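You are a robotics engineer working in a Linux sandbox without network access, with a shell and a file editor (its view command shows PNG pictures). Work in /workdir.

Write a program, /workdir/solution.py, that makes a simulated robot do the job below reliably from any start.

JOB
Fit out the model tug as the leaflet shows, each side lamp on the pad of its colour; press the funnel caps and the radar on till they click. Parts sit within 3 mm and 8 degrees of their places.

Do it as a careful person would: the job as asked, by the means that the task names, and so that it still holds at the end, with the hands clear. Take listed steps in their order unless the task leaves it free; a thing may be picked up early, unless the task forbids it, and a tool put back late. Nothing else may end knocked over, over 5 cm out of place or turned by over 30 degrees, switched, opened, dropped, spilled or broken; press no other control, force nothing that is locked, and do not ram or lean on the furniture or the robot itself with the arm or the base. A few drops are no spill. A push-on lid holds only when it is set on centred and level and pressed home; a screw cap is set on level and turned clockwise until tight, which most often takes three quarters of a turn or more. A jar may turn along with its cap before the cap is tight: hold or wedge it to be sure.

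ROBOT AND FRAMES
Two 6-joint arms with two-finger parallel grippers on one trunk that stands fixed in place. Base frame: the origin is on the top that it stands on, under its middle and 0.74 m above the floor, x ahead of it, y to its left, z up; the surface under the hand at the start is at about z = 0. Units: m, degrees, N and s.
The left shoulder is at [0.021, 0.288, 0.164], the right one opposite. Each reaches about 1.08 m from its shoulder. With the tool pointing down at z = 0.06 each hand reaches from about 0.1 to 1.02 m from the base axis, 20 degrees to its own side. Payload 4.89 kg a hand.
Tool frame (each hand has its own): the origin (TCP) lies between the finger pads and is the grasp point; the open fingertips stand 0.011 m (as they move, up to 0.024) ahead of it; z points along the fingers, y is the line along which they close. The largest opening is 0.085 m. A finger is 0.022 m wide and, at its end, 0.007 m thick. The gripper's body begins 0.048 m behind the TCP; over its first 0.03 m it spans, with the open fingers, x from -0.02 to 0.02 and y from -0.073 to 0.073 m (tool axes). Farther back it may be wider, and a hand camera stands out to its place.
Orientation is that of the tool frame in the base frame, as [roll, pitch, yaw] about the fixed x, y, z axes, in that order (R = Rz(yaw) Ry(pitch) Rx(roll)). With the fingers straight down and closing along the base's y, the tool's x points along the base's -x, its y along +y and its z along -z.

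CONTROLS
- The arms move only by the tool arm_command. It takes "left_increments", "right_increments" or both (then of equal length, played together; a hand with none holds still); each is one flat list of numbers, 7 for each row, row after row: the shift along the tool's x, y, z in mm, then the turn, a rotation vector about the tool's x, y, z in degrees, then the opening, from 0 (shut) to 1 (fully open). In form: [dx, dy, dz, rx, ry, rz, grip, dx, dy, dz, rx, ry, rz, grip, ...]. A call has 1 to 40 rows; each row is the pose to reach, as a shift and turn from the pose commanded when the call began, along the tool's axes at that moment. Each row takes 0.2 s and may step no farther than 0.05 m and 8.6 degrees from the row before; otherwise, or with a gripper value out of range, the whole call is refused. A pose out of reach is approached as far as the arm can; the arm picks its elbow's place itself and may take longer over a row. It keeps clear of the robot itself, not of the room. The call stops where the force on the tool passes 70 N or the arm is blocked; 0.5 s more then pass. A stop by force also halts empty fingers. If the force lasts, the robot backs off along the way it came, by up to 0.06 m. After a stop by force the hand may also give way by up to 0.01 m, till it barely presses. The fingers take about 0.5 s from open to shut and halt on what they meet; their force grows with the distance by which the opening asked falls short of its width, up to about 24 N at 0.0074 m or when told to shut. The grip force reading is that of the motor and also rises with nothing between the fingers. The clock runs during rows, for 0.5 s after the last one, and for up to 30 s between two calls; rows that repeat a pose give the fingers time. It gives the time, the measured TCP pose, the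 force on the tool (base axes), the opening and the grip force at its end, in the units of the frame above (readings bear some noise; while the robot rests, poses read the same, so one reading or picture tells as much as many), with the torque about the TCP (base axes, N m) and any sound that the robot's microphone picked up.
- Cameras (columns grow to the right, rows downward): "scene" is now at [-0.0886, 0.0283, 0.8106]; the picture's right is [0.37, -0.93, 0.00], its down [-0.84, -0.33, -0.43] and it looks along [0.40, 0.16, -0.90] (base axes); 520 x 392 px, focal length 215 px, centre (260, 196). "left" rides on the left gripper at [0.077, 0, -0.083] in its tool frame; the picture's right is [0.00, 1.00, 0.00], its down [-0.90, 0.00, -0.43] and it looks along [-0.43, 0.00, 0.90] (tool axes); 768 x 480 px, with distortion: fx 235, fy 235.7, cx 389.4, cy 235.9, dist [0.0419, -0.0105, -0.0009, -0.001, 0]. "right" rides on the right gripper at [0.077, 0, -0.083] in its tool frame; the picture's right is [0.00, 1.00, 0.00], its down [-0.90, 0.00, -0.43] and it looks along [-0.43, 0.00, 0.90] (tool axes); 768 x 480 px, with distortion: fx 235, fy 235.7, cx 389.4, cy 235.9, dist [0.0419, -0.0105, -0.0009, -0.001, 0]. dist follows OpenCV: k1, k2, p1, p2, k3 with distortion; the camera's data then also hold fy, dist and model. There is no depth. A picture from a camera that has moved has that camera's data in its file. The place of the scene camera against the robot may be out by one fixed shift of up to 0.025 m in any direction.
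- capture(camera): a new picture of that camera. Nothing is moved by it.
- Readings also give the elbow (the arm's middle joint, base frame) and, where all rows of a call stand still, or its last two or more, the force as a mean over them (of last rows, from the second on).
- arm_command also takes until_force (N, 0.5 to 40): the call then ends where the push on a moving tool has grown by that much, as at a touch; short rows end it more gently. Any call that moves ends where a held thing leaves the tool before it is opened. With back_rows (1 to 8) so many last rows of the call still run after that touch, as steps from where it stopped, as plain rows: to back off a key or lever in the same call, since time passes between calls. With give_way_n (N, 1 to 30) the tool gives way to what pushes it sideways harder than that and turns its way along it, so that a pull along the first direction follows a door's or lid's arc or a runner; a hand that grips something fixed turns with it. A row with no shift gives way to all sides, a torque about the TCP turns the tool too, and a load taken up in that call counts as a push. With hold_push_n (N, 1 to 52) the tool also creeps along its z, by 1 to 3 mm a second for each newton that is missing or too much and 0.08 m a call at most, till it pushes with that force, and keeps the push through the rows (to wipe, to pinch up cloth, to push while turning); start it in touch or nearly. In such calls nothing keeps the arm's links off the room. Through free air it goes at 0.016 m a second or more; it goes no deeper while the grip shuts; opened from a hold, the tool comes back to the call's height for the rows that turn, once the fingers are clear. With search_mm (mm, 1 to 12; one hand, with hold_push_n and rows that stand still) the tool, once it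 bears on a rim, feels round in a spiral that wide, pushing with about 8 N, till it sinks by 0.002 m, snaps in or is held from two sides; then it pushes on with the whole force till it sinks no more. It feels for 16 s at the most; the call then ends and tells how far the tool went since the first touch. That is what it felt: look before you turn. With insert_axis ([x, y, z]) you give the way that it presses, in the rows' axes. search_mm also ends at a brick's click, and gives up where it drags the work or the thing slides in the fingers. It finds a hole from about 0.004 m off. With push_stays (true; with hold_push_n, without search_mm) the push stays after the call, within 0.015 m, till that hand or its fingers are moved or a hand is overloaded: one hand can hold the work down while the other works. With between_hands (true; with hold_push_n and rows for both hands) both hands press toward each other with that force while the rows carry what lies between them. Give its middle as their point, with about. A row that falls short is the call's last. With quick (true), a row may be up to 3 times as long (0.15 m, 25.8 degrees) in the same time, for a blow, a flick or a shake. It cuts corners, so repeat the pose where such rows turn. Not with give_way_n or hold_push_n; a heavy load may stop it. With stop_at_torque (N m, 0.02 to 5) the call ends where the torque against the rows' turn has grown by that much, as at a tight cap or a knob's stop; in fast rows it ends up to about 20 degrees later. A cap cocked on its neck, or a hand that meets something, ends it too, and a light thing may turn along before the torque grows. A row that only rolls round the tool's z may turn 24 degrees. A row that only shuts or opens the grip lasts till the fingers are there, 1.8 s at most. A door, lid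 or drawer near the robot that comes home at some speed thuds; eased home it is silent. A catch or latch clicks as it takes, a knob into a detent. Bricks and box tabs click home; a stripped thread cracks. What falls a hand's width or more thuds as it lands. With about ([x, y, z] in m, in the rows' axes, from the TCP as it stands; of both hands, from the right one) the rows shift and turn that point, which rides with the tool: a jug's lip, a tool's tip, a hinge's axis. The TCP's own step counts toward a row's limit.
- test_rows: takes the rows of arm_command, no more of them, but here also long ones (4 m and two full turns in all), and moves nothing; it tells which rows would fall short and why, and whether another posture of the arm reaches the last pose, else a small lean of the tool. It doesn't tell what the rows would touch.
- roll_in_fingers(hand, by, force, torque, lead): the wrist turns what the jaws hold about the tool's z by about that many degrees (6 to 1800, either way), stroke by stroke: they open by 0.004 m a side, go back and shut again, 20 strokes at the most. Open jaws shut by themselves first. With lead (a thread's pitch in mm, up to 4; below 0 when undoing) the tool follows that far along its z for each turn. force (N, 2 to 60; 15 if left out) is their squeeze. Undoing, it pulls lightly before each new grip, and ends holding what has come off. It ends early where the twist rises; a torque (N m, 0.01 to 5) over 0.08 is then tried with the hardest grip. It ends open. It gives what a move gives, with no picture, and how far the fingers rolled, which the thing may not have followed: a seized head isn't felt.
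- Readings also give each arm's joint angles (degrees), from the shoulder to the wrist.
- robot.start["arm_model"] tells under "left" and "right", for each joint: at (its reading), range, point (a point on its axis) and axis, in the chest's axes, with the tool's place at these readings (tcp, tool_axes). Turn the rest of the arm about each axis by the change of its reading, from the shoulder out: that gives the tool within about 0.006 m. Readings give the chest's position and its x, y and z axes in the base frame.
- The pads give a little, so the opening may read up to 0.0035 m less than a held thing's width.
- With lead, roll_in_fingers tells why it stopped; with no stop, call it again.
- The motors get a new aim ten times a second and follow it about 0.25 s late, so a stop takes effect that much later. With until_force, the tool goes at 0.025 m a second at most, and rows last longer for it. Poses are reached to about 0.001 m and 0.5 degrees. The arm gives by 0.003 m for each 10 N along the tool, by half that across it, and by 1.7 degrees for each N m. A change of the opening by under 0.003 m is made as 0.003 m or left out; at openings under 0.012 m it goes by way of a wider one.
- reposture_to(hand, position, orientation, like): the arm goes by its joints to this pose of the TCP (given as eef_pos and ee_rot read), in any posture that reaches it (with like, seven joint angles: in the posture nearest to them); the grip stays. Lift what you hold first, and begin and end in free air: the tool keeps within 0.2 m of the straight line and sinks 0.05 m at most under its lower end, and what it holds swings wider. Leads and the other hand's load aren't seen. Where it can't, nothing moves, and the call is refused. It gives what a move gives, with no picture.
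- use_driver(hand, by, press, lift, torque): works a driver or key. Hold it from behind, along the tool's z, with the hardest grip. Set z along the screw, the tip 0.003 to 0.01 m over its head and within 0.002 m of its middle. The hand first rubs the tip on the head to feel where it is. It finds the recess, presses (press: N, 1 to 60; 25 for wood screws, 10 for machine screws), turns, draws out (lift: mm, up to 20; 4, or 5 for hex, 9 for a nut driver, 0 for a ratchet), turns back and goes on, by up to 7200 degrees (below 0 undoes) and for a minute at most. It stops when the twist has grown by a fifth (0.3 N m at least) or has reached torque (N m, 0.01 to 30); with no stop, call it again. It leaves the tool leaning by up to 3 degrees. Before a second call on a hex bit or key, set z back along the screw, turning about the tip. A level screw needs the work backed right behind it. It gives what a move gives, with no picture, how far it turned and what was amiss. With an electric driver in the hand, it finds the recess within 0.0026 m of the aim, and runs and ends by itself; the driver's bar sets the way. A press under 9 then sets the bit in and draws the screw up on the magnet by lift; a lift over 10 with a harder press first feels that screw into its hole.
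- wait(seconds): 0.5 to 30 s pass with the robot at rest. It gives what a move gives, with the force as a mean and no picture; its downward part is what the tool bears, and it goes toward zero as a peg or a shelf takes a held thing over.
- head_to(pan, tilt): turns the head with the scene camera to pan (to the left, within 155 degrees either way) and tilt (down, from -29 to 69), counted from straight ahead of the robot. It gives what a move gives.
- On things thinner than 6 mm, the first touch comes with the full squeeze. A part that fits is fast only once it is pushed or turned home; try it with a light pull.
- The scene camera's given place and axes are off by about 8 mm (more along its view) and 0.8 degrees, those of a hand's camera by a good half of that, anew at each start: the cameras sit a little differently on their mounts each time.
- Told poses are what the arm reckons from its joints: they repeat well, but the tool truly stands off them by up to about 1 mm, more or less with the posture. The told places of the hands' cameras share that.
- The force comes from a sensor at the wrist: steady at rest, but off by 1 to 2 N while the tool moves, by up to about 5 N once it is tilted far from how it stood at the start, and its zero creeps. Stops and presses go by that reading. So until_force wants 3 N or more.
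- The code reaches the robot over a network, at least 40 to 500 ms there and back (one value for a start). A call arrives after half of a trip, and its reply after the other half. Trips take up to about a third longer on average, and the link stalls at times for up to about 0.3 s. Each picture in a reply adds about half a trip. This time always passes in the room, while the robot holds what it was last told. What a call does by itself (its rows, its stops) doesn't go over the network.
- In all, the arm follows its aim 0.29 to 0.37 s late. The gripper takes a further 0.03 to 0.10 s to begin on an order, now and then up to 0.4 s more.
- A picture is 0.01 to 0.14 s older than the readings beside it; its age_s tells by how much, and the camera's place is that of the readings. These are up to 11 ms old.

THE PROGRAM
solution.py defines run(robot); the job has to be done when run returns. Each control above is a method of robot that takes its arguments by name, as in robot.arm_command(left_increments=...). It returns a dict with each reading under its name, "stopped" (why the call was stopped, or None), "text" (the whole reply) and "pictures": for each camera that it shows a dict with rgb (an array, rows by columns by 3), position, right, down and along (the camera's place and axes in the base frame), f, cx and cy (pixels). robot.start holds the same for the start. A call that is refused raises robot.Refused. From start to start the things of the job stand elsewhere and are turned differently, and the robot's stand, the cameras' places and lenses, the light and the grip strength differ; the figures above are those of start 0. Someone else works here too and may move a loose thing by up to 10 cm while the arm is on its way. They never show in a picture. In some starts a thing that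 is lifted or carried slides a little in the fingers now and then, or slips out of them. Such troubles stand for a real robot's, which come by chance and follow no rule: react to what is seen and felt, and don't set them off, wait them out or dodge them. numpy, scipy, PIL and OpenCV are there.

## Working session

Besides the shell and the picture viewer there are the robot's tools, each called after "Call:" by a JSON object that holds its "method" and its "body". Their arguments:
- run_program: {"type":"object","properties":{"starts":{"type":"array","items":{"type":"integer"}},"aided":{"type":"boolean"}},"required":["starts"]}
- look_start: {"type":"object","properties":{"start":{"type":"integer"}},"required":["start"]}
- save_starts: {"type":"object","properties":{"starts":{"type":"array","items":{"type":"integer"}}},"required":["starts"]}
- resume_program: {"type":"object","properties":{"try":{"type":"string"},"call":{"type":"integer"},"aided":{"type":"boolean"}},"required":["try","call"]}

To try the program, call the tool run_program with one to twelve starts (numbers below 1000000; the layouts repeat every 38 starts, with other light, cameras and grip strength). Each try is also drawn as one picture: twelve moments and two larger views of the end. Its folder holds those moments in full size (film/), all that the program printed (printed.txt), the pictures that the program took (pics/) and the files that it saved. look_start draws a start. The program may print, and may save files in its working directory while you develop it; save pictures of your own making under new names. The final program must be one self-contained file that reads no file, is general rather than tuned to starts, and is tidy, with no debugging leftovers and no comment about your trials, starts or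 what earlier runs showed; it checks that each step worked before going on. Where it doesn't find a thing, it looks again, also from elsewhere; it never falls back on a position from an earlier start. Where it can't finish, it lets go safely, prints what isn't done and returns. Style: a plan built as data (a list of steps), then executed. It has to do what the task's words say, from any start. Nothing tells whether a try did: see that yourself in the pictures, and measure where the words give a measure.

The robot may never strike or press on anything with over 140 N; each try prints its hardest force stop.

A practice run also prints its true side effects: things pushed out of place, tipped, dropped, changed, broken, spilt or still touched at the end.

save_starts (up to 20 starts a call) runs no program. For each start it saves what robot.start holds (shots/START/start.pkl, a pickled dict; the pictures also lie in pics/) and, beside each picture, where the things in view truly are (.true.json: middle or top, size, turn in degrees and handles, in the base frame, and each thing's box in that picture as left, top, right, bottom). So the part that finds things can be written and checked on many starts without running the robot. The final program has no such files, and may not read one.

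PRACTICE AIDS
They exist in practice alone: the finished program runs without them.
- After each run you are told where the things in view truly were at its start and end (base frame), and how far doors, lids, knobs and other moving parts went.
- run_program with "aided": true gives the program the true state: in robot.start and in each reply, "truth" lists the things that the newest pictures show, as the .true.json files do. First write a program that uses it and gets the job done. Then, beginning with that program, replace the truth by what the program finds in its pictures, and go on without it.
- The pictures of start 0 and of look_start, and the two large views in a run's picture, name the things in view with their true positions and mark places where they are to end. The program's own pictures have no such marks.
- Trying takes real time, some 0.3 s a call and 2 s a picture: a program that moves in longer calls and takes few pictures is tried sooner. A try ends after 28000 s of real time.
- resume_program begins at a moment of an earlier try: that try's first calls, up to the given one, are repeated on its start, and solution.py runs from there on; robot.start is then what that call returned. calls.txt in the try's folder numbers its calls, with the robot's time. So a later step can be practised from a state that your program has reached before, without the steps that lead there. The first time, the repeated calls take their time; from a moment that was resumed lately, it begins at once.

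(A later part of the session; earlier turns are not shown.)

```bash
cd /workdir/src && cat i_moves.py j_plan.py k_hand.py
```

```text
# ---------------------------------------------------------------- choosing grasps

@dataclass(frozen=True)
class Grip:
    """Pads that close along the part's y, turned by one of the yaws, on a point (x, z), and reach past it by depth; in mm."""
    yaws: tuple
    width: float
    point: tuple
    depth: float
    penalty: float = 0


ANY, ACROSS, ALONG = tuple(range(0, 360, 15)), (0, 180), (90, 270)
GRIPS = {
    "bollard": [Grip(ANY, 15.8, (0, 18), 14)],
    "capstan": [Grip(ANY, 22, (0, 22), 16)],
    "work boat": [Grip(ALONG, 24, (0, 9), 7)],
    "winch": [Grip(ACROSS, 42, (0, 7), 5), Grip(ALONG, 28, (0, 7), 5)],
    "deckhouse": [Grip(ACROSS, 58, (0, 16), 12)],
    "funnel": [Grip(ANY, 22, (0, 24), 12)],
    "wheelhouse": [Grip(ACROSS, 46, (-2, 16), 12), Grip(ALONG, 49, (0.5, 16), 12, 0.5)],
    "funnel cap": [Grip(ANY, 22.8, (0, 7), 5.5)],
    "roof": [Grip(ACROSS, 58, (-2, 7), 5.5), Grip(ALONG, 62, (1, 7), 5.5, 0.5)],
    "searchlight": [Grip(ACROSS, 14, (0, 17), 12), Grip(ALONG, 14, (0, 17), 12, 1)],
    "red lamp": [Grip(ANY, 12.8, (0, 11), 7)],
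    "green lamp": [Grip(ANY, 12.8, (0, 11), 7)],
    "mast": [Grip(ANY, 17.3, (0, 9), 6), Grip(ANY, 18.2, (0, 53.5), 9, 2)],
    "radar": [Grip(ACROSS, 37.6, (0, 16.5), 10), Grip(ALONG, 16, (0, 7), 5.5, 0.5)],
}
LET_GO, TIP_ROOM = 0.007, 0.0011
# Leans of the tool against a part's axis, to fit it and to stand it up.
FITTING, RIGHTING = (0, 12, -12, 25, -25), (-35, -28, -20, 40, 55, 62, 70)


@dataclass(frozen=True)
class Move:
    """How a hand takes a part, by which way it comes and leaves, and where it sets the part down."""
    hand: str
    part: Body
    tool: np.ndarray  # in the part's frame
    width: float
    opening: float = WIDEST
    way: np.ndarray = None
    goal: np.ndarray = None
    final: bool = False


def cheapest(options, *stages):
    """The lowest total cost among (cost, option) pairs and its option. Each stage adds to the cost and fills the option in."""
    heap = sorted((cost, k, 0, option) for k, (cost, option) in enumerate(options) if cost < np.inf)
    while heap:
        cost, k, done, option = heapq.heappop(heap)
        if done == len(stages):
            return cost + 0.1 * done, option
        extra, option = stages[done](option)
        if extra < np.inf:
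            heapq.heappush(heap, (cost + extra - 0.1, k, done + 1, option))
    return np.inf, None


def standoff(part, T):
    """How far from a part at the pose T a hand stops to look, with its fingers clear of it."""
    return max(0.055, np.ptp(apply(T, part.shape.corners)[:, 2]) + 0.02)


def corridor(T, way):
    return [shifted(T, way * share) for share in (0, 0.2, 0.5, 1)]


def finger_corners(*openings):
    return np.vstack([hand_boxes(round(opening, 3))[2][:FINGER_CORNERS] for opening in openings])


def pinch(points):
    """Where pads, their tips at z = 0, meet these points: middle, width and how askew; None if they would slide off."""
    wide, inner = (points[(np.abs(points[:, 0]) < 0.0105 - margin) & (points[:, 2] < -margin)] for margin in (0, 0.002))
    if len(inner) < 10 or max(wide[:, 1].max() - inner[:, 1].max(), inner[:, 1].min() - wide[:, 1].min()) > 0.0008:
        return None
    low, high = wide[:, 1].min(), wide[:, 1].max()
    one, other = (wide[np.abs(wide[:, 1] - side) < 0.0005][:, ::2] for side in (low, high))
    return ((low + high) / 2, high - low, cKDTree(one).query(other)[0].min() / (high - low)) if 0.008 < high - low < 0.075 else None


class Planner:
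    def __init__(self, world, active, refused):
        self.world, self.active, self.refused = world, active, refused
        self.spaces = {hand: Space(world, side) for hand, side in SIDES.items()}

    def posture_cost(self, hand, T):
        """More for a leaning tool, a wound wrist or a stretched arm; infinite out of reach and where a move went wrong before."""
        q = joints_for(T, SIDES[hand])
        if q is None or any(hand == name and distance(T, other) < 0.015 and twist(T, other) < 10 for name, other in self.refused):
            return np.inf
        return ((180 - tilt(T)) / 50) ** 2 + (q[5] / 220) ** 4 + max(0, 1 - q[2] / 70)

    def heights(self, points):
        return (points[..., 2] - self.world.floor(points)).min(axis=-1)

    def grasps(self, part, leans):
        """(cost, tool in the part's frame, width) for the part's grips, each as deep as the floor allows."""
        level = heading(part.pose[2, :3])
        for grip in GRIPS[part.name]:
            width, depths, yaws = grip.width * MM, np.arange(grip.depth, 2.9, -0.5), np.add(grip.yaws, level * (part.name in ROUND))
            if tilt(part.pose) > 45:
                yaws = [yaw for yaw in (level, level + 180) if np.abs(wrap(yaws - yaw)).min() < 20]
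            for yaw, lean in itertools.product(yaws, leans):
                centred = tool_down((grip.point[0] * MM, 0, grip.point[1] * MM), yaw, lean)
                for aside in (0, 4, -4)[:3 if lean else 1] if (part.pose @ centred)[2, 2] < -0.3 else ():
                    shifts = np.c_[np.full(len(depths), aside), 0 * depths, depths - fingertip_z(width) / MM] * MM
                    corners = apply(centred, finger_corners(width) + shifts[:, None])
                    free = np.minimum(corners[..., 2].min(axis=1), self.heights(apply(part.pose, corners))) > TIP_ROOM
                    if free.any():
                        cost = grip.penalty + 0.05 * abs(aside) + 4 * (1 / depths[free.argmax()] - 1 / grip.depth)
                        yield cost, centred @ pose(shifts[free.argmax()]), width

    def pinches(self, part):
        """(cost, tool in the part's frame, width) for any pinch from above that will hold, for a part that none of its grips can take."""
        surface, reach = np.r_[part.shape.skin[:, :3], part.shape.edges[:, :3]], 0.7 * part.shape.radius
        yaws = np.add(ANY, heading(self.world.mat.pose[:3, 0]))
        for yaw, lean, roll, aside in itertools.product(yaws, (0, 20, -20), (0, 14, -14), np.linspace(-reach, reach, 7)):
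            centred = tool_down(part.centre, yaw, lean, roll) @ pose((aside, 0, 0))
            points = apply(inverse(centred) @ part.pose, surface)
            points = points[np.abs(points[:, 0]) < 0.011]
            for depth in np.arange(0.008, points[:, 2].min(initial=0) + 0.003, -0.0012):
                if contact := pinch(points - (0, 0, depth)):
                    middle, width, askew = contact
                    T = centred @ pose((0, middle, depth - fingertip_z(width)))
                    if askew < 0.3 and self.heights(apply(T, finger_corners(width, width + 0.01))) > TIP_ROOM:
                        yield 4 * askew + np.hypot(aside, middle) / reach - 100 * depth, inverse(part.pose) @ T, width
                        break

    def move(self, part, grasps, goals, level=None):
        """The cheapest move with one of the grasps to one of the (cost, pose) goals, or None. Level is that of a seat."""
        vacated, settings = {hand: Space(self.world, side, part, level) for hand, side in SIDES.items()}, {}

        def taking(move):
            T = part.pose @ move.tool
            ways = standoff(part, part.pose) * unit(np.array([UP - T[:3, 1] * T[2, 1], -T[:3, 2]]))
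            choices = itertools.product(np.minimum(move.width + np.array([0.018, 0.01]), WIDEST), ways)
            return cheapest([(0.1 * k, replace(move, opening=opening, way=way)) for k, (opening, way) in enumerate(choices)],
                            lambda choice: (self.spaces[choice.hand].cost(corridor(T, choice.way), choice.opening), choice))

        def setting(move):
            def clearance(T):
                return vacated[move.hand].cost(corridor(T, UP * standoff(part, T @ inverse(move.tool))), move.width + LET_GO), T

            spun = part.name in ROUND and tilt(goals[0][1]) < 45
            tool = turn("z", -heading(move.tool[:3, 1])) @ move.tool if spun else move.tool
            key = move.hand, move.width, tuple(tool.round(5).ravel())
            if key not in settings:
                settings[key] = cheapest([(cost + self.posture_cost(move.hand, goal @ tool), goal @ tool) for cost, goal in goals], clearance)
            cost, end = settings[key]
            return cost, None if end is None else replace(move, goal=end @ inverse(move.tool), final=level is not None)

        return cheapest([(cost + self.posture_cost(hand, part.pose @ tool) + 0.3 * (hand != self.active), Move(hand, part, tool, width))
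                         for cost, tool, width in grasps for hand in SIDES], taking, setting)[1]

    def free_places(self, part):
        """(cost, pose) for some spots on the mat with room all round, the roomiest and nearest, at many turns."""
        spots = apply(self.world.mat.pose, [T[:3, 3] for T in grid(range(-120, 121, 20), range(-360, 361, 20), (MAT_HEIGHT / MM,))])
        space, size = Space(self.world, 1, part), np.ptp(part.shape.corners[:, :2], axis=0).max() / 2
        spots = spots[self.world.off_mat(spots) < -size - 0.025]
        room = np.minimum(cKDTree(space.points[:, :2]).query(spots[:, :2])[0], space.room_gaps(spots) - 0.03) - size
        costs = 0.04 / np.maximum(room, 0.001) + 2 * np.linalg.norm(spots - part.centre, axis=1) + 5 * spots[:, 1] ** 2
        chosen = []
        for k in np.argsort(costs):
            if all(np.linalg.norm(spots[k] - other) > 0.05 for _, other in chosen):
                chosen.append((costs[k], spots[k]))
        return [(cost - chosen[0][0], pose(spot, rot("z", spin))) for cost, spot in chosen[:10] for spin in ANY[::2]]

    def onto(self, part, seat):
        """The move of a standing part straight to its seat."""
        spins = ANY if part.name in ROUND else ACROSS if part.name in TWO_WAY else (0,)
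        grasps = self.grasps(part, FITTING) if tilt(part.pose) < 45 else []
        return self.move(part, grasps, [(0, seat @ turn("z", spin)) for spin in spins], seat[2, 3])

    def stand_up(self, part):
        """The move that stands the part upright on a free spot."""
        return self.move(part, self.grasps(part, FITTING + RIGHTING), self.free_places(part))

    def shift(self, part):
        """The move that brings the part to a free spot, standing or lying level, and turned so that a hand can go on from there."""
        axis, standing = part.pose[:3, 2], tilt(part.pose) < 45
        flat = rot("z", 180 - heading(axis)) @ part.pose[:3, :3]
        turned = pose(rotation=np.eye(3) if standing else turn_onto(flat[:, 2], np.array([-1.0, 0, 0])) @ flat)
        resting = shifted(turned, -apply(turned, part.shape.centre) * (1, 1, 0) - UP * apply(turned, part.shape.corners)[:, 2].min())
        next_grasp = tool_down((0, 0, 0.025), 0, 0 if standing else -28)
        goals = [(cost + min(self.posture_cost(hand, place @ next_grasp) + space.cost([place @ next_grasp], 0.04)
                             for hand, space in self.spaces.items()), place @ resting) for cost, place in self.free_places(part)]
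        return self.move(part, self.pinches(part), goals)

    def next_move(self, parts, seat):
        """The next move toward getting one of these like parts onto the seat, or None."""
        parts = sorted(parts, key=lambda part: tilt(part.pose) / 30 - SIDES.get(self.active, 0) * part.centre[1])
        plannings = (lambda part: self.onto(part, seat), self.stand_up, self.shift)
        return next(filter(None, (planning(part) for planning in plannings for part in parts)), None)


# ---------------------------------------------------------------- the plan

@dataclass(frozen=True)
class Step:
    """A part, the seat of its foot in the hull's frame (mm), and whether it has to click."""
    part: str
    seat: tuple
    click: bool = False

    @property
    def place(self):
        return pose(np.array(self.seat) * MM)


# In the leaflet's order.
PLAN = [
    Step("bollard", (-148, 22, 66)), Step("bollard", (-148, -22, 66)),
    Step("bollard", (108, 27, 66)), Step("bollard", (108, -27, 66)), Step("capstan", (140, 0, 66)),
    Step("work boat", (-112, 0, 66)), Step("winch", (-66, 0, 66)),
    Step("deckhouse", (22, 0, 66)),
    Step("funnel", (-16, 15, 93.8)), Step("funnel", (-16, -15, 93.8)), Step("wheelhouse", (51, 0, 93.8)),
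    Step("funnel cap", (-16, 15, 133.5), click=True), Step("funnel cap", (-16, -15, 133.5), click=True), Step("roof", (51, 0, 123.6)),
    Step("searchlight", (72, 0, 135.4)), Step("green lamp", (51, -21, 135.5)), Step("red lamp", (51, 21, 135.5)),
    Step("mast", (32, 0, 135.4)),
    Step("radar", (32, 0, 190.4), click=True),
]


# ---------------------------------------------------------------- driving a hand

class Trouble(Exception):
    """Something went otherwise than planned."""


class Hand:
    def __init__(self, robot, name):
        self.robot, self.name, self.side = robot, name, SIDES[name]
        self.opening, self.held, self.clicked = WIDEST, None, False
        self.note(robot.start)
        self.camera = Camera(robot.start["pictures"][name], self.tool)

    def note(self, reply):
        position, angles, force, self.width = (reply[f"{self.name}_{key}"] for key in ("eef_pos", "ee_rot", "contact_force", "grip_width"))
        self.tool, self.force = pose(position, Rotation.from_euler("xyz", angles, degrees=True).as_matrix()), np.array(force)
        self.clicked |= "click" in reply["text"]

    def play(self, path, **options):
        """Moves through the tool poses, a row each. Returns whether a touch ended the move."""
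        for first in range(0, len(path), 20):
            poses = path[first:first + 20]
            rows = [[*D[:3, 3] / MM, *np.degrees(rotvec(D[:3, :3])), self.opening / WIDEST] for D in inverse(self.tool) @ poses]
            try:
                reply = self.robot.arm_command(**{f"{self.name}_increments": np.ravel(rows).tolist()}, **options)
            except self.robot.Refused as refusal:
                raise Trouble(f"a move was refused: {refusal}") from None
            self.note(reply)
            if reply["stopped"] and "as was asked" in reply["stopped"]:
                return True
            if reply["stopped"] or not options and (distance(self.tool, poses[-1]) > 0.006 or twist(self.tool, poses[-1]) > 4):
                raise Trouble(reply["stopped"] or "the arm fell short")
        return False

    def line(self, goal, step=0.03, **options):
        """Moves straight to a tool pose. Returns whether a touch ended the move."""
        count = int(max(distance(self.tool, goal) / step, twist(self.tool, goal) / 6)) + 1
        return self.play([between(self.tool, goal, (k + 1) / count) for k in range(count)] + [goal] * (not options), **options)

    def set_opening(self, opening):
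        self.opening = min(opening, WIDEST)
        self.play([self.tool] * 2)

    def look(self):
        picture = self.robot.capture(camera=self.name)["pictures"][self.name]
        riders = [Body("hand", hand_shape(round(self.width, 3)), np.eye(4), rides=True), *filter(None, [self.held])]
        return View(self.camera.straighten(picture["rgb"]), self.camera, self.tool, riders)
```

```bash
cd /workdir/src && cat l_job.py z_dev.py; cat ../tmp/rec.py ../tmp/lib.py ../tmp/plan1.py
```

```text
# ---------------------------------------------------------------- doing the job

# Where the left hand's camera stands to survey the table, with the tool's yaw and lean; the right hand mirrors it.
SURVEY = [((0.17, 0.10, 0.27), 0, 10), ((0.28, 0.13, 0.25), 0, -5), ((0.41, 0.10, 0.26), 0, 15), ((0.41, 0.33, 0.26), 0, 10),
          ((0.30, 0.36, 0.26), 0, 25), ((0.33, 0.30, 0.26), -80, 10), ((0.30, 0.08, 0.25), -90, 10), ((0.34, 0.27, 0.25), 70, 10),
          ((0.24, 0.16, 0.25), 70, 5)]
# Where a hole is sought round its place, in mm.
NUDGES = [(0, 0), (0, 0), (1.3, 0), (-1.3, 0), (0, 1.3), (0, -1.3)]
MOVES_PER_STEP = 12


class Job:
    def __init__(self, robot):
        self.hands = {name: Hand(robot, name) for name in SIDES}
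        self.world, self.hand, self.refused = World(), None, []

    # Moving about: one hand works while the other is parked.

    def travel(self, goal, opening=None):
        hand = self.hand
        hand.opening = hand.opening if opening is None else opening
        path = Space(self.world, hand.side).route(hand.tool, goal, max(hand.opening, hand.width), hand.held)
        if path is None:
            raise Trouble("there is no clear way")
        hand.play(path)

    def use(self, name):
        """Parks the hand that is at work, unless it is the named one, which then takes over."""
        if self.hand and self.hand.name != name:
            self.travel(forward(PARK_JOINTS, self.hand.side), WIDEST)
        self.hand = self.hands.get(name)
        return self.hand

    # Looking.

    def prepare(self):
        """Parks both hands, surveys the table and calibrates the cameras on what they saw."""
        world, hands = self.world, [self.hands["right"], self.hands["left"]]
        for hand in hands:
            hand.line(shifted(hand.tool, UP * (0.45 - hand.tool[2, 3])))
        for hand in hands:
            hand.play(sweep(hand.tool, forward(PARK_JOINTS, hand.side), hand.side))
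        overview = [hand.look() for hand in hands]
        if not world.find_room(overview):
            raise Trouble("the mat, the leaflet or the hull is not to be seen")
        views = self.survey()
        pads = [aim_at_pads([view for view in views if view.camera is hand.camera], hand.width) for hand in hands]
        world.find_room(overview + views[::2])
        world.calibrate(views, pads)
        world.find_parts(views)
        world.calibrate(views, pads)
        dev.surveyed(self)  #dev

    def survey(self):
        views = []
        for name in sorted(SIDES, key=lambda name: self.hands[name] is not self.hand):
            hand = self.use(name)
            space = Space(self.world, hand.side)
            for position, yaw, lean in SURVEY:
                T = mirrored(tool_down(position, yaw, lean) @ pose(-hand.camera.pose[:3, 3]), hand.side)
                for T in (shifted(T, UP * lift) for lift in (0, 0.03, 0.06, 0.1)):
                    if space.hand_gap(T, WIDEST) >= FAR and space.arm_gap(T) > -0.005:
                        self.travel(T, WIDEST)
                        views.append(hand.look())
                        break
        return views

    def views_of(self, spot, count, subject=None):
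        """Close pictures of a spot from differing directions."""
        spaces, views, offers = {name: Space(self.world, side) for name, side in SIDES.items()}, [], []
        others = [body for body in self.world.bodies if body is not subject]
        for hand, yaw, lean in itertools.product(self.hands.values(), ANY[::2], (-12, 5, 25)):
            for reach in (0.17, 0.2, 0.24, 0.3):
                T = tool_down(spot, yaw, lean) @ pose(-apply(hand.camera.pose, (0, 0, reach)))
                view = View(None, hand.camera, T, [])
                if spaces[hand.name].arm_gap(T) > 0.005 and spaces[hand.name].hand_gap(T, WIDEST) >= FAR:
                    if not view.hidden(apply(inverse(view.pose), spot[None]), others)[0]:
                        offers.append((hand, view, 8 * reach))
                    break

        def cost(offer):
            hand, view, base = offer
            alike = sum(2 * np.exp(-angle_between(view.pose[:3, 2], other.pose[:3, 2]) / 25) for other in views)
            return base + alike + (twist(hand.tool, view.tool) / 300 if hand is self.hand else 0.8) + abs(joints_for(view.tool, hand.side)[5]) / 500

        while offers and len(views) < count:
            offers.sort(key=cost)
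            hand, view, _ = offers.pop(0)
            self.use(hand.name)
            self.travel(view.tool, WIDEST)
            views.append(hand.look())
        return views

    def inspect(self, part):
        """Finds out anew, from close by, whether and how a part lies at its place."""
        world = self.world
        views = self.views_of(part.centre, 3, part)
        world.loose.remove(part)
        mark, found = world.recognise(part.name, part.centre, views)
        dev.log("inspect", part.name, mark, found and dev.change(part.pose, found.pose), found and tilt(found.pose))  #dev
        if mark > 0.6:
            world.loose.append(found)
        else:
            world.find_parts(views, [part.name], 0.7)
        for body in world.loose:
            if body.name == part.name and not body.views:
                body.views, body.sure = views, True

    def search_table(self):
        """Finds all loose parts anew."""
        views = self.survey()
        self.world.loose = []
        self.world.track_hull(views, self.world.hull.centre)
        self.world.find_parts(views)
        dev.surveyed(self)  #dev

    # Handling.

    def pick(self, move):
        world, hand, part = self.world, self.use(move.hand), move.part
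        self.travel(shifted(part.pose @ move.tool, move.way), move.opening)
        for _ in range(2):
            before, part.sure = part.pose, False
            if not world.confirm(part, hand.look()):
                raise Trouble(f"the {part.name} is not where it was")
            if distance(before @ move.tool, part.pose @ move.tool) < 0.0015 and twist(before, part.pose) < 3:
                break
            hand.line(shifted(part.pose @ move.tool, move.way))
        grasp = part.pose @ move.tool
        self.retreat = shifted(grasp, move.way)
        if hand.line(shifted(grasp, 0.004 * unit(move.way)), 0.005, until_force=6) or hand.line(grasp, 0.002, until_force=6):
            raise Trouble(f"the fingers met something beside the {part.name}")
        dev.log("at grasp", dev.change(grasp, hand.tool), hand.force)  #dev
        hand.set_opening(0)
        dev.log("width", hand.width * 1000, move.width * 1000, hand.force)  #dev
        if not -0.005 < hand.width - move.width < 0.003:
            raise Trouble(f"the fingers did not close on the {part.name} as they should")
        world.loose.remove(part)
        error = inverse(hand.tool) @ grasp
        settled = pose(error[:3, 3] * (1, 0, 1), from_rotvec(rotvec(error[:3, :3]) * (0, 1, 0)))
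        hand.held = Body(part.name, part.shape, settled @ inverse(move.tool), rides=True)
        world.track_held(hand.held, hand.look(), (1, 0.3, 0.3, 1, 2, 1))
        hand.line(shifted(hand.tool, move.way), 0.015)

    def let_go(self):
        """Opens the fingers just enough and lifts the hand away. Returns the part as it was left."""
        hand = self.hand
        part, hand.held = Body(hand.held.name, hand.held.shape, hand.tool @ hand.held.pose), None
        hand.set_opening(hand.width + LET_GO)
        hand.line(shifted(hand.tool, UP * standoff(part, part.pose)), 0.012)
        return part

    def put_down(self, goal):
        hand, held = self.hand, self.hand.held
        rest = goal @ inverse(held.pose)
        self.travel(shifted(rest, UP * standoff(held, goal)))
        self.world.track_held(held, hand.look(), (1.5, 0.3, 1.5, 1, 4, 1))
        rest = goal @ inverse(held.pose)
        if not hand.line(shifted(rest, UP * 0.005), 0.005, until_force=4):
            hand.line(shifted(rest, -UP * 0.001), 0.001, until_force=3)
        part = self.let_go()
        part.sure = tilt(goal) < 45
        self.world.loose.append(part)

    def fit_on(self, step, place):
        """Sets the held part on its pegs; place is its pose there in the hull's frame."""
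        world, hand, held = self.world, self.hand, self.hand.held

        def above(height, nudge=(0, 0)):
            return world.hull.pose @ place @ pose((*np.multiply(nudge, MM), height)) @ inverse(held.pose)

        def offset():
            return (inverse(world.hull.pose @ place) @ hand.tool @ held.pose)[:3, 3]

        def sight():
            view = hand.look()
            if not world.track_hull([view], apply(world.hull.pose, place[:3, 3])):
                raise Trouble("the hull is not where it was")
            world.track_held(held, view, (1, 0.3, 1, 1, 3, 1))

        self.travel(above(standoff(held, place)))
        sight()
        hand.line(above(PEG_HEIGHT + 0.008), 0.012)
        for nudge in NUDGES:
            sight()
            for _ in range(3):
                hand.line(above(PEG_HEIGHT + 0.002, nudge))
                dev.log("lined up", offset() * 1000)  #dev
                if np.linalg.norm(offset()[:2] - np.multiply(nudge, MM)) < 0.0003:
                    break
            free = hand.force
            touched = hand.line(above(-0.002, nudge), 0.001, until_force=5)
            dev.log("lowered", touched, offset() * 1000, hand.force - free, hand.clicked)  #dev
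            if offset()[2] < 0.005:
                break
            hand.line(above(PEG_HEIGHT + 0.004, nudge))
        else:
            raise Trouble(f"the {step.part} does not go onto its peg")
        hand.clicked = False if not step.click else hand.clicked
        if step.click and not hand.clicked or offset()[2] > 0.0012:
            hand.line(shifted(hand.tool, -UP * 0.012), 0.001, until_force=30 if step.click else 10)
            dev.log("pressed", offset() * 1000, hand.force - free, hand.clicked)  #dev
        hand.clicked = False
        dev.seated(self, place, offset())  #dev
        part = self.let_go()
        part.pose = world.hull.pose @ place
        world.fitted.append(part)
        view = hand.look()
        world.track_hull([view], part.centre)
        dev.log("check", world.mark(part, [view]))  #dev

    def recover(self):
        """Brings the working hand clear of things, and what it holds back to the mat."""
        hand = self.hand
        if hand.held and hand.width < 0.005:
            hand.held = None
        if not hand.held and hand.opening == 0:
            hand.set_opening(hand.width + LET_GO)
        hand.line(shifted(hand.tool, UP * 0.06), 0.015)
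        if hand.held:
            part = Body(hand.held.name, hand.held.shape, hand.tool @ hand.held.pose)
            self.put_down(Planner(self.world, hand.name, []).free_places(part)[0][1])

    def advance(self, step):
        """Makes the next move toward a step. Returns whether the step is done."""
        world = self.world
        parts = [part for part in world.loose if part.name == step.part]
        if not parts:
            self.search_table()
            return False
        move = Planner(world, self.hand and self.hand.name, self.refused).next_move(parts, world.hull.pose @ step.place)
        dev.log("move", step, move and dev.describe(move))  #dev
        if move is None or not move.part.sure:
            self.inspect(move.part if move else parts[0])
            return False
        place = inverse(world.hull.pose) @ move.goal
        self.pick(move)
        if move.final:
            self.fit_on(step, place)
        else:
            self.put_down(move.goal)
        return move.final

    def carry_out(self, step):
        for _ in range(MOVES_PER_STEP):
            try:
                if self.advance(step):
                    return True
            except Trouble as trouble:
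                print(f"{step.part}: {trouble}")
                self.recover()
        return False


def run(robot):
    robot = dev.wrap(robot)  #dev
    job = Job(robot)
    job.prepare()
    for number, step in enumerate(PLAN):
        dev.checkpoint(job, number)  #dev
        if not job.carry_out(step):
            print("Not done:", ", ".join(step.part for step in PLAN[number:]))
            break
    job.use(None)
    dev.finish(job)  #dev


class Dev:
    """Recorder for practice runs."""
    def __init__(self): self.calls=[]; self.kept=[]; self.quiet=False; self.clock=0; self.truth=None; self.lines=None; self.states={}; self.replay=None; self.n=0
    def wrap(self, robot):
        import time
        dev=self; self.lines=open('log.txt' if not self.replay else '/workdir/tmp/replay.txt','w',buffering=1); self.time=time
        class R:
            start=robot.start; Refused=robot.Refused
            def __getattr__(s,name):
                def call(**kw):
                    dev.n+=1
                    try: r=getattr(robot,name)(**kw)
                    except robot.Refused as e:
                        dev.calls.append((name,kw,str(e))); raise
                    dev.clock=r.get('clock',dev.clock); dev.truth=r.get('truth') or dev.truth
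                    dev.calls.append((name,kw,dev.light(r)))
                    if r.get('stopped') and 'asked' not in r['stopped'] or 'sound' in r['text'] or 'click' in r['text']: dev.log('REPLY',r['stopped'],[l for l in r['text'].split('\n') if not l.startswith(('left_','right_','chest','head','clock'))])
                    return r
                return call
        self.truth=robot.start.get('truth'); self.calls.append(('start',{},self.light(robot.start)))
        return R()
    def light(self,r):
        r=dict(r)
        if r.get('pictures'): r['pictures']={k:{a:b for a,b in p.items() if a!='rgb'} for k,p in r['pictures'].items()}
        return r
    def log(self,*a):
        def f(v):
            if isinstance(v,(float,np.floating)): return f'{v:.2f}'
            if isinstance(v,np.ndarray): return '['+' '.join(f'{x:.1f}' for x in v.ravel())+']'
            return str(v)
        if self.lines: self.lines.write(f'{self.n} {self.clock:.0f}s '+' '.join(map(f,a))+'\n')
    def change(self,A,B):
        D=inverse(A)@B; return np.r_[D[:3,3]*1000,np.degrees(rotvec(D[:3,:3]))]
    def describe(self,m):
        T=m.part.pose@m.tool; G=m.goal@m.tool
        return f"{'final' if m.final else 'aside'} {m.hand} at {(m.part.centre*1000).round()} w{m.width*1000:.0f} tilt{tilt(m.part.pose):.0f} lean{180-tilt(T):.0f}>{180-tilt(G):.0f} sure={m.part.sure}"
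    def keep(self,tag,view,bodies,before=None):
        self.kept.append((self.n,tag,view.tool,view.camera.pose,[(b.name,b.pose,b.rides) for b in bodies],before))
    def surveyed(self,job):
        w=job.world; self.log('survey',self.time.process_time(),'missing',w.missing(),'hull',w.hull.centre*1000,heading(w.hull.pose[:3,0]),tilt(w.hull.pose),' '.join(f'{b.name}:{b.mark:.2f}' for b in w.loose if b.mark<.8))
    def seated(self,job,place,offset): pass
    def checkpoint(self,job,number):
        import pickle,resource
        w=job.world; self.log('STEP',number,PLAN[number].part if number<len(PLAN) else '','cpu',self.time.process_time(),'MB',resource.getrusage(0).ru_maxrss//1024)
        self.states[number]=dict(n=self.n,mat=w.mat.pose,leaflet=w.leaflet.pose,hull=w.hull.pose,loose=[(b.name,b.pose,b.sure) for b in w.loose],fitted=[(b.name,b.pose) for b in w.fitted],
            cams={n:h.camera.pose for n,h in job.hands.items()},hand=job.hand and job.hand.name,opening={n:h.opening for n,h in job.hands.items()})
        if not self.replay: pickle.dump((self.calls,self.kept,self.states),open('record.pkl','wb'))
    def finish(self,job): self.checkpoint(job,len(PLAN))


dev=Dev()
exec(open('/workdir/tmp/lib.py').read())
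from PIL import Image
class Run:
    def __init__(s,name):
        s.dir=glob.glob(f'/workdir/runs/{name}*')[0]; s.calls,s.kept,s.states=pickle.load(open(s.dir+'/record.pkl','rb'))
        s.cams={}
        for h in SIDES:
            p=dict(s.calls[0][2]['pictures'][h]); p['rgb']=np.zeros((480,768,3)); s.cams[h]=Camera(p,np.eye(4))
    def rgb(s,n):
        files=sorted((f for f in glob.glob(s.dir+'/pics/*.png') if '/000_' not in f),key=lambda f:int(os.path.basename(f).split('_')[0]))
        return np.array(Image.open(files[sum(c[0]=='capture' for c in s.calls[:n])]).convert('RGB'))
    def reading(s,n,h):
        while h+'_eef_pos' not in s.calls[n][2]: n-=1
        return s.calls[n][2]
    def state(s,n): return s.states[max([k for k in s.states if s.states[k]['n']<=n] or [min(s.states)])]
    def view(s,n):
        import copy
        h=s.calls[n][1]['camera']; cam=copy.copy(s.cams[h]); cam.pose=s.state(n)['cams'][h]; r=s.reading(n,h)
        T=pose(r[h+'_eef_pos'],Rotation.from_euler('xyz',r[h+'_ee_rot'],degrees=True).as_matrix())
        v=View(cam.straighten(s.rgb(n)),cam,T,[Body('hand',hand_shape(round(r[h+'_grip_width'],3)),np.eye(4),True)]); v.n=n; v.side=h; v.width=r[h+'_grip_width']
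        for k in s.kept:
            if k[0]==n and k[1]=='held': v.riders+=[Body(a,SHAPES[a],T,r) for a,T,r in k[4]]
        return v
    def bodies(s,n,tag=None): return [Body(a,SHAPES[a],T,r) for k in s.kept if k[0]==n and tag in(None,k[1]) for a,T,r in k[4]]
    def world(s,n):
        st=s.state(n); W=World()
        for k in('mat','leaflet','hull'): setattr(W,k,Body(k,SHAPES[k],st[k]))
        W.loose=[Body(a,SHAPES[a],T,sure=u) for a,T,u in st['loose']]; W.fitted=[Body(a,SHAPES[a],T) for a,T in st['fitted']]
        return W
    def show(s,ns,box=(234,130,534,370),scale=2.5,cols=2,reach=None,tag=None):
        ims=[]
        for n in ns:
            v=s.view(n); v.riders=v.riders[:1]; im=draw(v,s.bodies(n,tag),box=box,scale=scale,reach=reach); cv2.putText(im,str(n),(5,20),0,.7,(255,255,0),2); ims.append(im)
        sheet(ims,cols,'/workdir/tmp/o.png')
import glob,pickle,time,sys,os
SRC=['a_base','b_kin','c_paints','c_shapes','d_hand','d_parts','e_vision']+sorted(os.path.basename(f)[:-3] for f in glob.glob('/workdir/src/[f-z]_*.py'))
for _f in SRC: exec(compile(open(f'/workdir/src/{_f}.py').read(),f'/workdir/src/{_f}.py','exec'))
np.set_printoptions(precision=2,suppress=True,linewidth=200)
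STARTS=[39,42,44,45,48,51,53,55,60,61,64,66,68,69,70,75]
MOUNT0=pose([.0767,0,-.0829],Rotation.from_matrix([[0,-0.9026,-0.4305],[1,0,0],[0,-0.4305,0.9026]]).as_matrix())
def mount_err(c):
    d=inverse(MOUNT0)@c.pose; return np.r_[d[:3,3]*1000,np.degrees(rotvec(d[:3,:3]))]
def draw(view,bodies,others=(),scale=3,box=None,reach=None,gamma=.75):
    O=[(b,view.outline(b,list(bodies)+list(others))) for b in bodies]
    if box is None:
        uv=np.vstack([view.camera.project(apply(view.seen(b),b.shape.corners)) for b in bodies]); c=(uv.min(0)+uv.max(0))/2; r=(uv.max(0)-uv.min(0)).max()/2+5
        box=(c[0]-r,c[1]-r,c[0]+r,c[1]+r)
    if scale>30: scale=scale/(box[2]-box[0])
    size=(round((box[2]-box[0])*scale),round((box[3]-box[1])*scale))
    im=cv2.warpAffine((255*(view.rgb/255.)**gamma).astype('u1'),np.array([[scale,0,-box[0]*scale],[0,scale,-box[1]*scale]]),size,flags=cv2.INTER_CUBIC)
    for b,o in O:
        for p in (o[1]-box[:2])*scale: cv2.circle(im,tuple(int(v) for v in (p*16).round()),10,(255,0,255),-1,cv2.LINE_AA,4)
        if reach:
            m=view.find_edges(b,list(bodies)+list(others),reach)
            for p,w in zip((m[1]-box[:2])*scale,m[3]):
                if w>.2: cv2.circle(im,tuple(int(v) for v in (p*16).round()),8,(0,255,255),-1,cv2.LINE_AA,4)
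    return im
def sheet(ims,cols,fn):
    h=max(i.shape[0] for i in ims); w=max(i.shape[1] for i in ims)
    S=np.zeros((h*-(-len(ims)//cols),w*cols,3),'u1')
    for k,i in enumerate(ims): S[k//cols*h:k//cols*h+i.shape[0],k%cols*w:k%cols*w+i.shape[1]]=i
    cv2.imwrite(fn,S[...,::-1])
View.rgb=property(lambda v:np.clip(v.image/16,0,255).astype('u1'))
def load(n,cal=None):
    A=pickle.load(open(f'/workdir/data/s{n}.pkl','rb')); V={}; M={}
    for h in ('left','right'):
        cam=Camera([p for p in A if p['hand']==h][0],np.eye(4)); cam.pose=cal[n,h] if cal else MOUNT0.copy()
        V[h]=[]
        for p in A:
            if p['hand']==h:
                v=View(cam.straighten(p['rgb']),cam,pose(p['tcp'],p['R']),[Body('hand',hand_shape(round(p['width'],3)),np.eye(4),True)]); v.tag=p['tag']; v.told=np.array(p['position']); v.width=p['width']; v.side=h; V[h].append(v)
    return V,M,pickle.load(open(f'/workdir/data/t{n}.pkl','rb'))
def ortho(v,T,xs,ys,z,res=.25):
    X,Y=np.meshgrid(np.arange(*xs,res),np.arange(ys[1],ys[0],-res)); P=np.stack([X,Y,X*0+z],-1)*MM
    uv=v.camera.project(apply(inverse(v.pose)@T,P)).astype('f4')
    return cv2.remap(v.rgb,uv,None,cv2.INTER_CUBIC)
NAMES={'tug hull':'hull','wheelhouse roof':'roof','towing winch':'winch','red side lamp':'red lamp','green side lamp':'green lamp','tug project board':'mat'}
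def short(n): return NAMES.get(n,'leaflet' if 'leaflet' in n else n)
def all_truth(n):
    import json
    TT=pickle.load(open(f'/workdir/data/t{n}.pkl','rb')) if os.path.exists(f'/workdir/data/t{n}.pkl') else []
    for c in('left','right','scene'):
        for t in json.load(open(f'/workdir/shots/{n%38}/pics/000_{c}.true.json'))['things']:
            if not any(u['name']==t['name'] and np.linalg.norm(np.subtract(u['centre'],t['centre']))<.004 for u in TT): TT.append(t)
    return [dict(t,name=short(t['name'])) for t in TT]
def wire(v,bodies,gamma=.7):
    im=(255*(np.clip(v.rgb,0,255)/255.)**gamma).astype('u1')
    for b in bodies:
        for so in b.shape.solids:
            P=apply(v.seen(b),so.corners)
            if P[:,2].min()>.01: cv2.polylines(im,[cv2.convexHull((v.camera.project(P)*8).astype('i4'))],True,(255,0,255),1,cv2.LINE_AA,3)
    return im
exec(open('tmp/lib.py').read())
def world(n):
    W=World()
    for name,T in pickle.load(open(f'tmp/w/all{n}.pkl','rb')):
        b=Body(name,SHAPES[name],T)
        if name in KIT: W.loose.append(b)
        else: setattr(W,name,b)
    return W
def desc(m):
    T=m.part.pose@m.tool; G=m.goal@m.tool
    return f"{m.part.name}{'' if m.final else '*'}[{m.hand[0]} w{m.width*1000:.0f} t{tilt(m.part.pose):.0f} l{180-tilt(T):.0f}>{180-tilt(G):.0f}"
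if __name__=='__main__':
  for n in map(int,sys.argv[1:]):
    W=world(n); act=None; out=[]; cur={h:forward(PARK_JOINTS,s) for h,s in SIDES.items()}; t00=time.time()
    for st in PLAN:
        for k in range(4):
            t0=time.time()
            m=Planner(W,act,[]).next_move([b for b in W.loose if b.name==st.part],W.hull.pose@st.place)
            if not m: out.append(f'NONE:{st.part}'); b=[b for b in W.loose if b.name==st.part][0]; b.pose=W.hull.pose@st.place; W.loose.remove(b); W.fitted.append(b); break
            t1=time.time(); h=m.hand; sd=SIDES[h]; bad=''
            if act and act!=h:
                if Space(W,SIDES[act]).route(cur[act],forward(PARK_JOINTS,SIDES[act]),WIDEST,None) is None: bad+=' NOPARK'
                cur[act]=forward(PARK_JOINTS,SIDES[act])
            act=h; A=shifted(m.part.pose@m.tool,m.way); B=shifted(m.goal@m.tool,UP*standoff(m.part,m.goal))
            if Space(W,sd).route(cur[h],A,m.opening,None) is None: bad+=' NOROUTE1'
            if Space(W,sd,m.part).route(A,B,m.width,Body('h',m.part.shape,inverse(m.tool),True)) is None: bad+=' NOROUTE2'
            cur[h]=B
            if bad or not m.final or t1-t0>4: out.append(desc(m)+f'{bad} {t1-t0:.1f}s]')
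            m.part.pose=m.goal
            if m.final: W.loose.remove(m.part); W.fitted.append(m.part); break
    print(n,f'{time.time()-t00:.0f}s',' '.join(out),flush=True)
```

```bash
cd /workdir && ls runs runs/012* && cat runs/012*/log.txt | head -90 && ls start0/pics pics
```

```text
runs:
002_start1
004_start0
005_start5
006_start33
007_start14
008_start42
008_start44
008_start51
008_start75
009_start39
009_start45
009_start48
009_start53
009_start55
009_start60
009_start61
009_start64
009_start66
009_start68
009_start69
009_start70
010_start0
011_start53
011_start69
012_start53

runs/012_start53:
calls.txt
film
film.png
log.txt
pics
printed.txt
record.pkl
solution.py
45 77s survey 24.64 missing [] hull [199.6 119.2 45.1] -68.64 7.15 work boat:0.59
45 77s STEP 0 bollard cpu 24.65 MB 246
45 77s move Step(part='bollard', seat=(-148, 22, 66), click=False) final right at [ 362. -181.   18.] w16 tilt0 lean0>7 sure=True
47 102s confirm 1.24 [0.5 -1.5 -0.0 0.0 0.0 0.4]
49 104s confirm 1.19 [0.3 0.1 -0.0 0.0 -0.0 0.4]
51 109s at grasp [0.2 -0.3 0.6 0.0 0.2 -0.1] [0.2 -0.1 0.2]
52 110s width 15.60 15.80 [0.1 0.5 0.8]
53 110s held 0.16 [-0.2 -0.3 -0.0] [-0.4 0.5 -0.0]
56 117s hull 0.17 [0.9 1.7 1.8] [-0.3 -0.1 -1.1]
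56 117s held 0.18 [-0.1 -0.1 -0.1] [0.0 -0.0 -0.0]
58 119s hull 0.12 [-0.1 -0.6 0.2] [-0.2 0.2 0.3]
58 119s held 0.16 [0.1 -0.0 -0.0] [0.1 0.3 -0.0]
59 120s lined up [0.2 0.1 10.7]
60 123s lowered True [0.5 0.4 5.9] [-0.9 -0.1 -0.7] False
62 124s hull 0.14 [-0.3 -0.2 0.0] [-0.3 0.0 0.3]
62 124s held 0.17 [0.2 0.0 -0.2] [0.2 0.1 -0.0]
63 126s lined up [0.2 0.0 11.0]
64 130s lowered True [0.1 0.4 -1.2] [-1.2 0.7 0.8] False
67 133s hull 0.19 [0.7 0.9 0.0] [0.2 -0.1 -0.5]
67 133s check 0.72
67 133s STEP 1 bollard cpu 25.42 MB 246
67 133s move Step(part='bollard', seat=(-148, -22, 66), click=False) final right at [403. -89.  18.] w16 tilt0 lean12>8 sure=True
69 137s confirm 1.27 [1.3 -1.1 0.0 -0.0 -0.0 0.4]
71 139s confirm 1.22 [0.1 -0.2 -0.0 0.0 0.0 0.4]
73 144s at grasp [1.0 -0.4 0.1 -0.0 -0.0 -0.1] [0.2 0.2 0.5]
74 145s width 15.60 15.80 [-0.5 0.7 1.5]
75 145s held 0.23 [-0.5 -0.2 -0.1] [-0.4 0.3 0.1]
78 151s hull 0.17 [-1.0 0.2 -0.0] [-0.1 0.2 0.4]
78 151s held 0.18 [0.4 -0.4 -0.4] [0.1 0.9 -0.0]
80 153s hull 0.14 [-0.3 -0.7 -1.0] [-0.5 -0.4 0.0]
80 153s held 0.20 [0.2 -0.1 -0.2] [0.1 0.1 -0.0]
81 155s lined up [0.6 0.1 11.2]
82 156s lined up [0.2 0.2 10.4]
83 160s lowered True [-0.0 0.1 0.3] [-1.1 -0.9 0.4] False
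86 163s hull 0.17 [-0.4 0.3 0.1] [-0.1 0.1 -0.0]
86 163s check 0.90
86 163s STEP 2 bollard cpu 26.14 MB 246
86 163s move Step(part='bollard', seat=(108, 27, 66), click=False) final right at [367. -51.  18.] w16 tilt0 lean0>6 sure=True
88 168s confirm 1.23 [-0.8 -2.0 -0.0 -0.0 -0.0 0.3]
90 169s confirm 1.23 [0.1 0.5 0.0 -0.0 0.0 0.6]
92 174s at grasp [-0.8 -0.2 -0.2 -0.4 -0.0 0.2] [-0.5 0.4 0.2]
93 175s width 15.60 15.80 [0.0 -0.4 1.0]
94 175s held 0.15 [-0.2 -0.2 -0.0] [-0.5 0.9 -0.0]
97 180s hull 0.15 [0.6 1.2 -0.6] [0.1 0.2 0.5]
97 180s held 0.18 [-0.1 -0.3 -0.3] [-0.0 0.4 -0.0]
99 182s hull 0.13 [0.6 0.2 0.5] [-0.1 0.0 0.4]
99 182s held 0.17 [0.1 -0.1 -0.2] [0.1 -0.4 -0.0]
100 183s lined up [-0.9 0.7 11.6]
101 185s lined up [0.6 -0.2 12.7]
102 186s lined up [-0.1 -0.7 12.6]
103 189s lowered False [0.1 0.4 -1.0] [0.6 0.1 1.4] False
106 193s hull 0.03 [1.2 -0.5 1.0] [-0.1 0.2 0.9]
106 193s check 0.69
106 193s STEP 3 bollard cpu 26.80 MB 246
106 193s move Step(part='bollard', seat=(108, -27, 66), click=False) final right at [407. 125.  18.] w16 tilt0 lean0>5 sure=True
108 196s confirm 1.27 [0.6 -1.0 0.0 0.0 0.0 0.3]
110 200s at grasp [0.4 0.1 -0.1 -0.3 0.2 -0.1] [-0.1 0.4 0.1]
111 202s width 15.60 15.80 [0.0 -0.4 0.4]
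112 202s held 0.15 [-0.3 -0.2 -0.1] [-0.5 -0.6 -0.0]
116 208s held 0.28 [0.1 -0.3 -0.0] [-0.1 0.1 0.0]
120 217s move Step(part='bollard', seat=(108, -27, 66), click=False) final right at [374. -35.  18.] w16 tilt0 lean0>5 sure=True
122 220s confirm 1.21 [0.2 -1.5 0.1 0.0 0.3 0.3]
124 221s confirm 1.17 [-0.2 0.3 -0.0 0.0 0.0 0.4]
126 226s at grasp [-0.5 -0.6 -0.0 -0.0 -0.5 -0.0] [-0.3 -0.3 0.8]
127 227s width 15.60 15.80 [0.1 -0.4 0.8]
128 227s held 0.15 [-0.3 -0.3 -0.0] [-0.5 0.8 -0.0]
132 233s held 0.29 [0.4 -0.3 -0.7] [0.4 -0.5 -0.0]
136 242s move Step(part='bollard', seat=(108, -27, 66), click=False) final right at [375. -35.  19.] w16 tilt0 lean0>5 sure=True
138 243s confirm 1.27 [1.2 -1.2 -0.7 0.2 -0.0 0.3]
140 245s confirm 1.29 [-0.1 -0.1 -0.0 -0.0 -0.0 0.2]
142 249s at grasp [-0.2 0.8 -0.3 0.3 -0.0 -0.1] [0.8 -0.2 0.2]
143 251s width 15.60 15.80 [0.4 -0.5 0.6]
144 251s held 0.14 [-0.3 -0.2 -0.0] [-0.4 1.0 -0.0]
148 256s held 0.29 [0.4 -0.4 -0.8] [0.4 -0.5 -0.1]
152 265s move Step(part='bollard', seat=(108, -27, 66), click=False) final right at [375. -35.  19.] w16 tilt0 lean0>5 sure=True
154 266s confirm 1.25 [1.3 -1.0 -0.9 0.1 0.1 0.5]
156 268s confirm 1.25 [0.2 0.1 -0.0 0.0 -0.0 0.4]
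158 273s at grasp [0.3 0.2 0.7 -0.2 0.3 0.1] [-0.1 -0.4 0.1]
159 274s width 15.20 15.80 [0.1 0.2 0.3]
160 274s held 0.16 [-0.1 -0.2 -0.0] [-0.4 0.5 -0.0]
164 280s held 0.32 [0.3 -0.3 -0.5] [0.6 -0.1 -0.0]
168 288s move Step(part='bollard', seat=(108, -27, 66), click=False) final right at [374. -34.  19.] w16 tilt0 lean0>5 sure=True
170 290s confirm 1.24 [0.8 -1.1 -0.8 0.1 -0.1 0.4]
172 292s confirm 1.28 [-0.0 -0.0 -0.0 -0.0 -0.0 0.6]
174 296s at grasp [-0.1 0.1 0.1 0.2 0.3 -0.1] [-0.2 -0.2 0.8]
175 298s width 15.60 15.80 [-0.5 0.2 1.3]
176 298s held 0.16 [-0.5 -0.2 -0.0] [-0.4 0.5 -0.0]
180 303s held 0.32 [0.3 -0.3 -0.6] [0.3 -0.2 -0.0]
184 312s move Step(part='bollard', seat=(108, -27, 66), click=False) final right at [374. -35.  19.] w16 tilt0 lean0>5 sure=True
186 314s confirm 1.27 [1.0 -1.3 -0.6 0.3 -0.2 0.5]
pics:

start0/pics:
000_left.json
000_left.png
000_right.json
000_right.png
000_scene.json
000_scene.png
```

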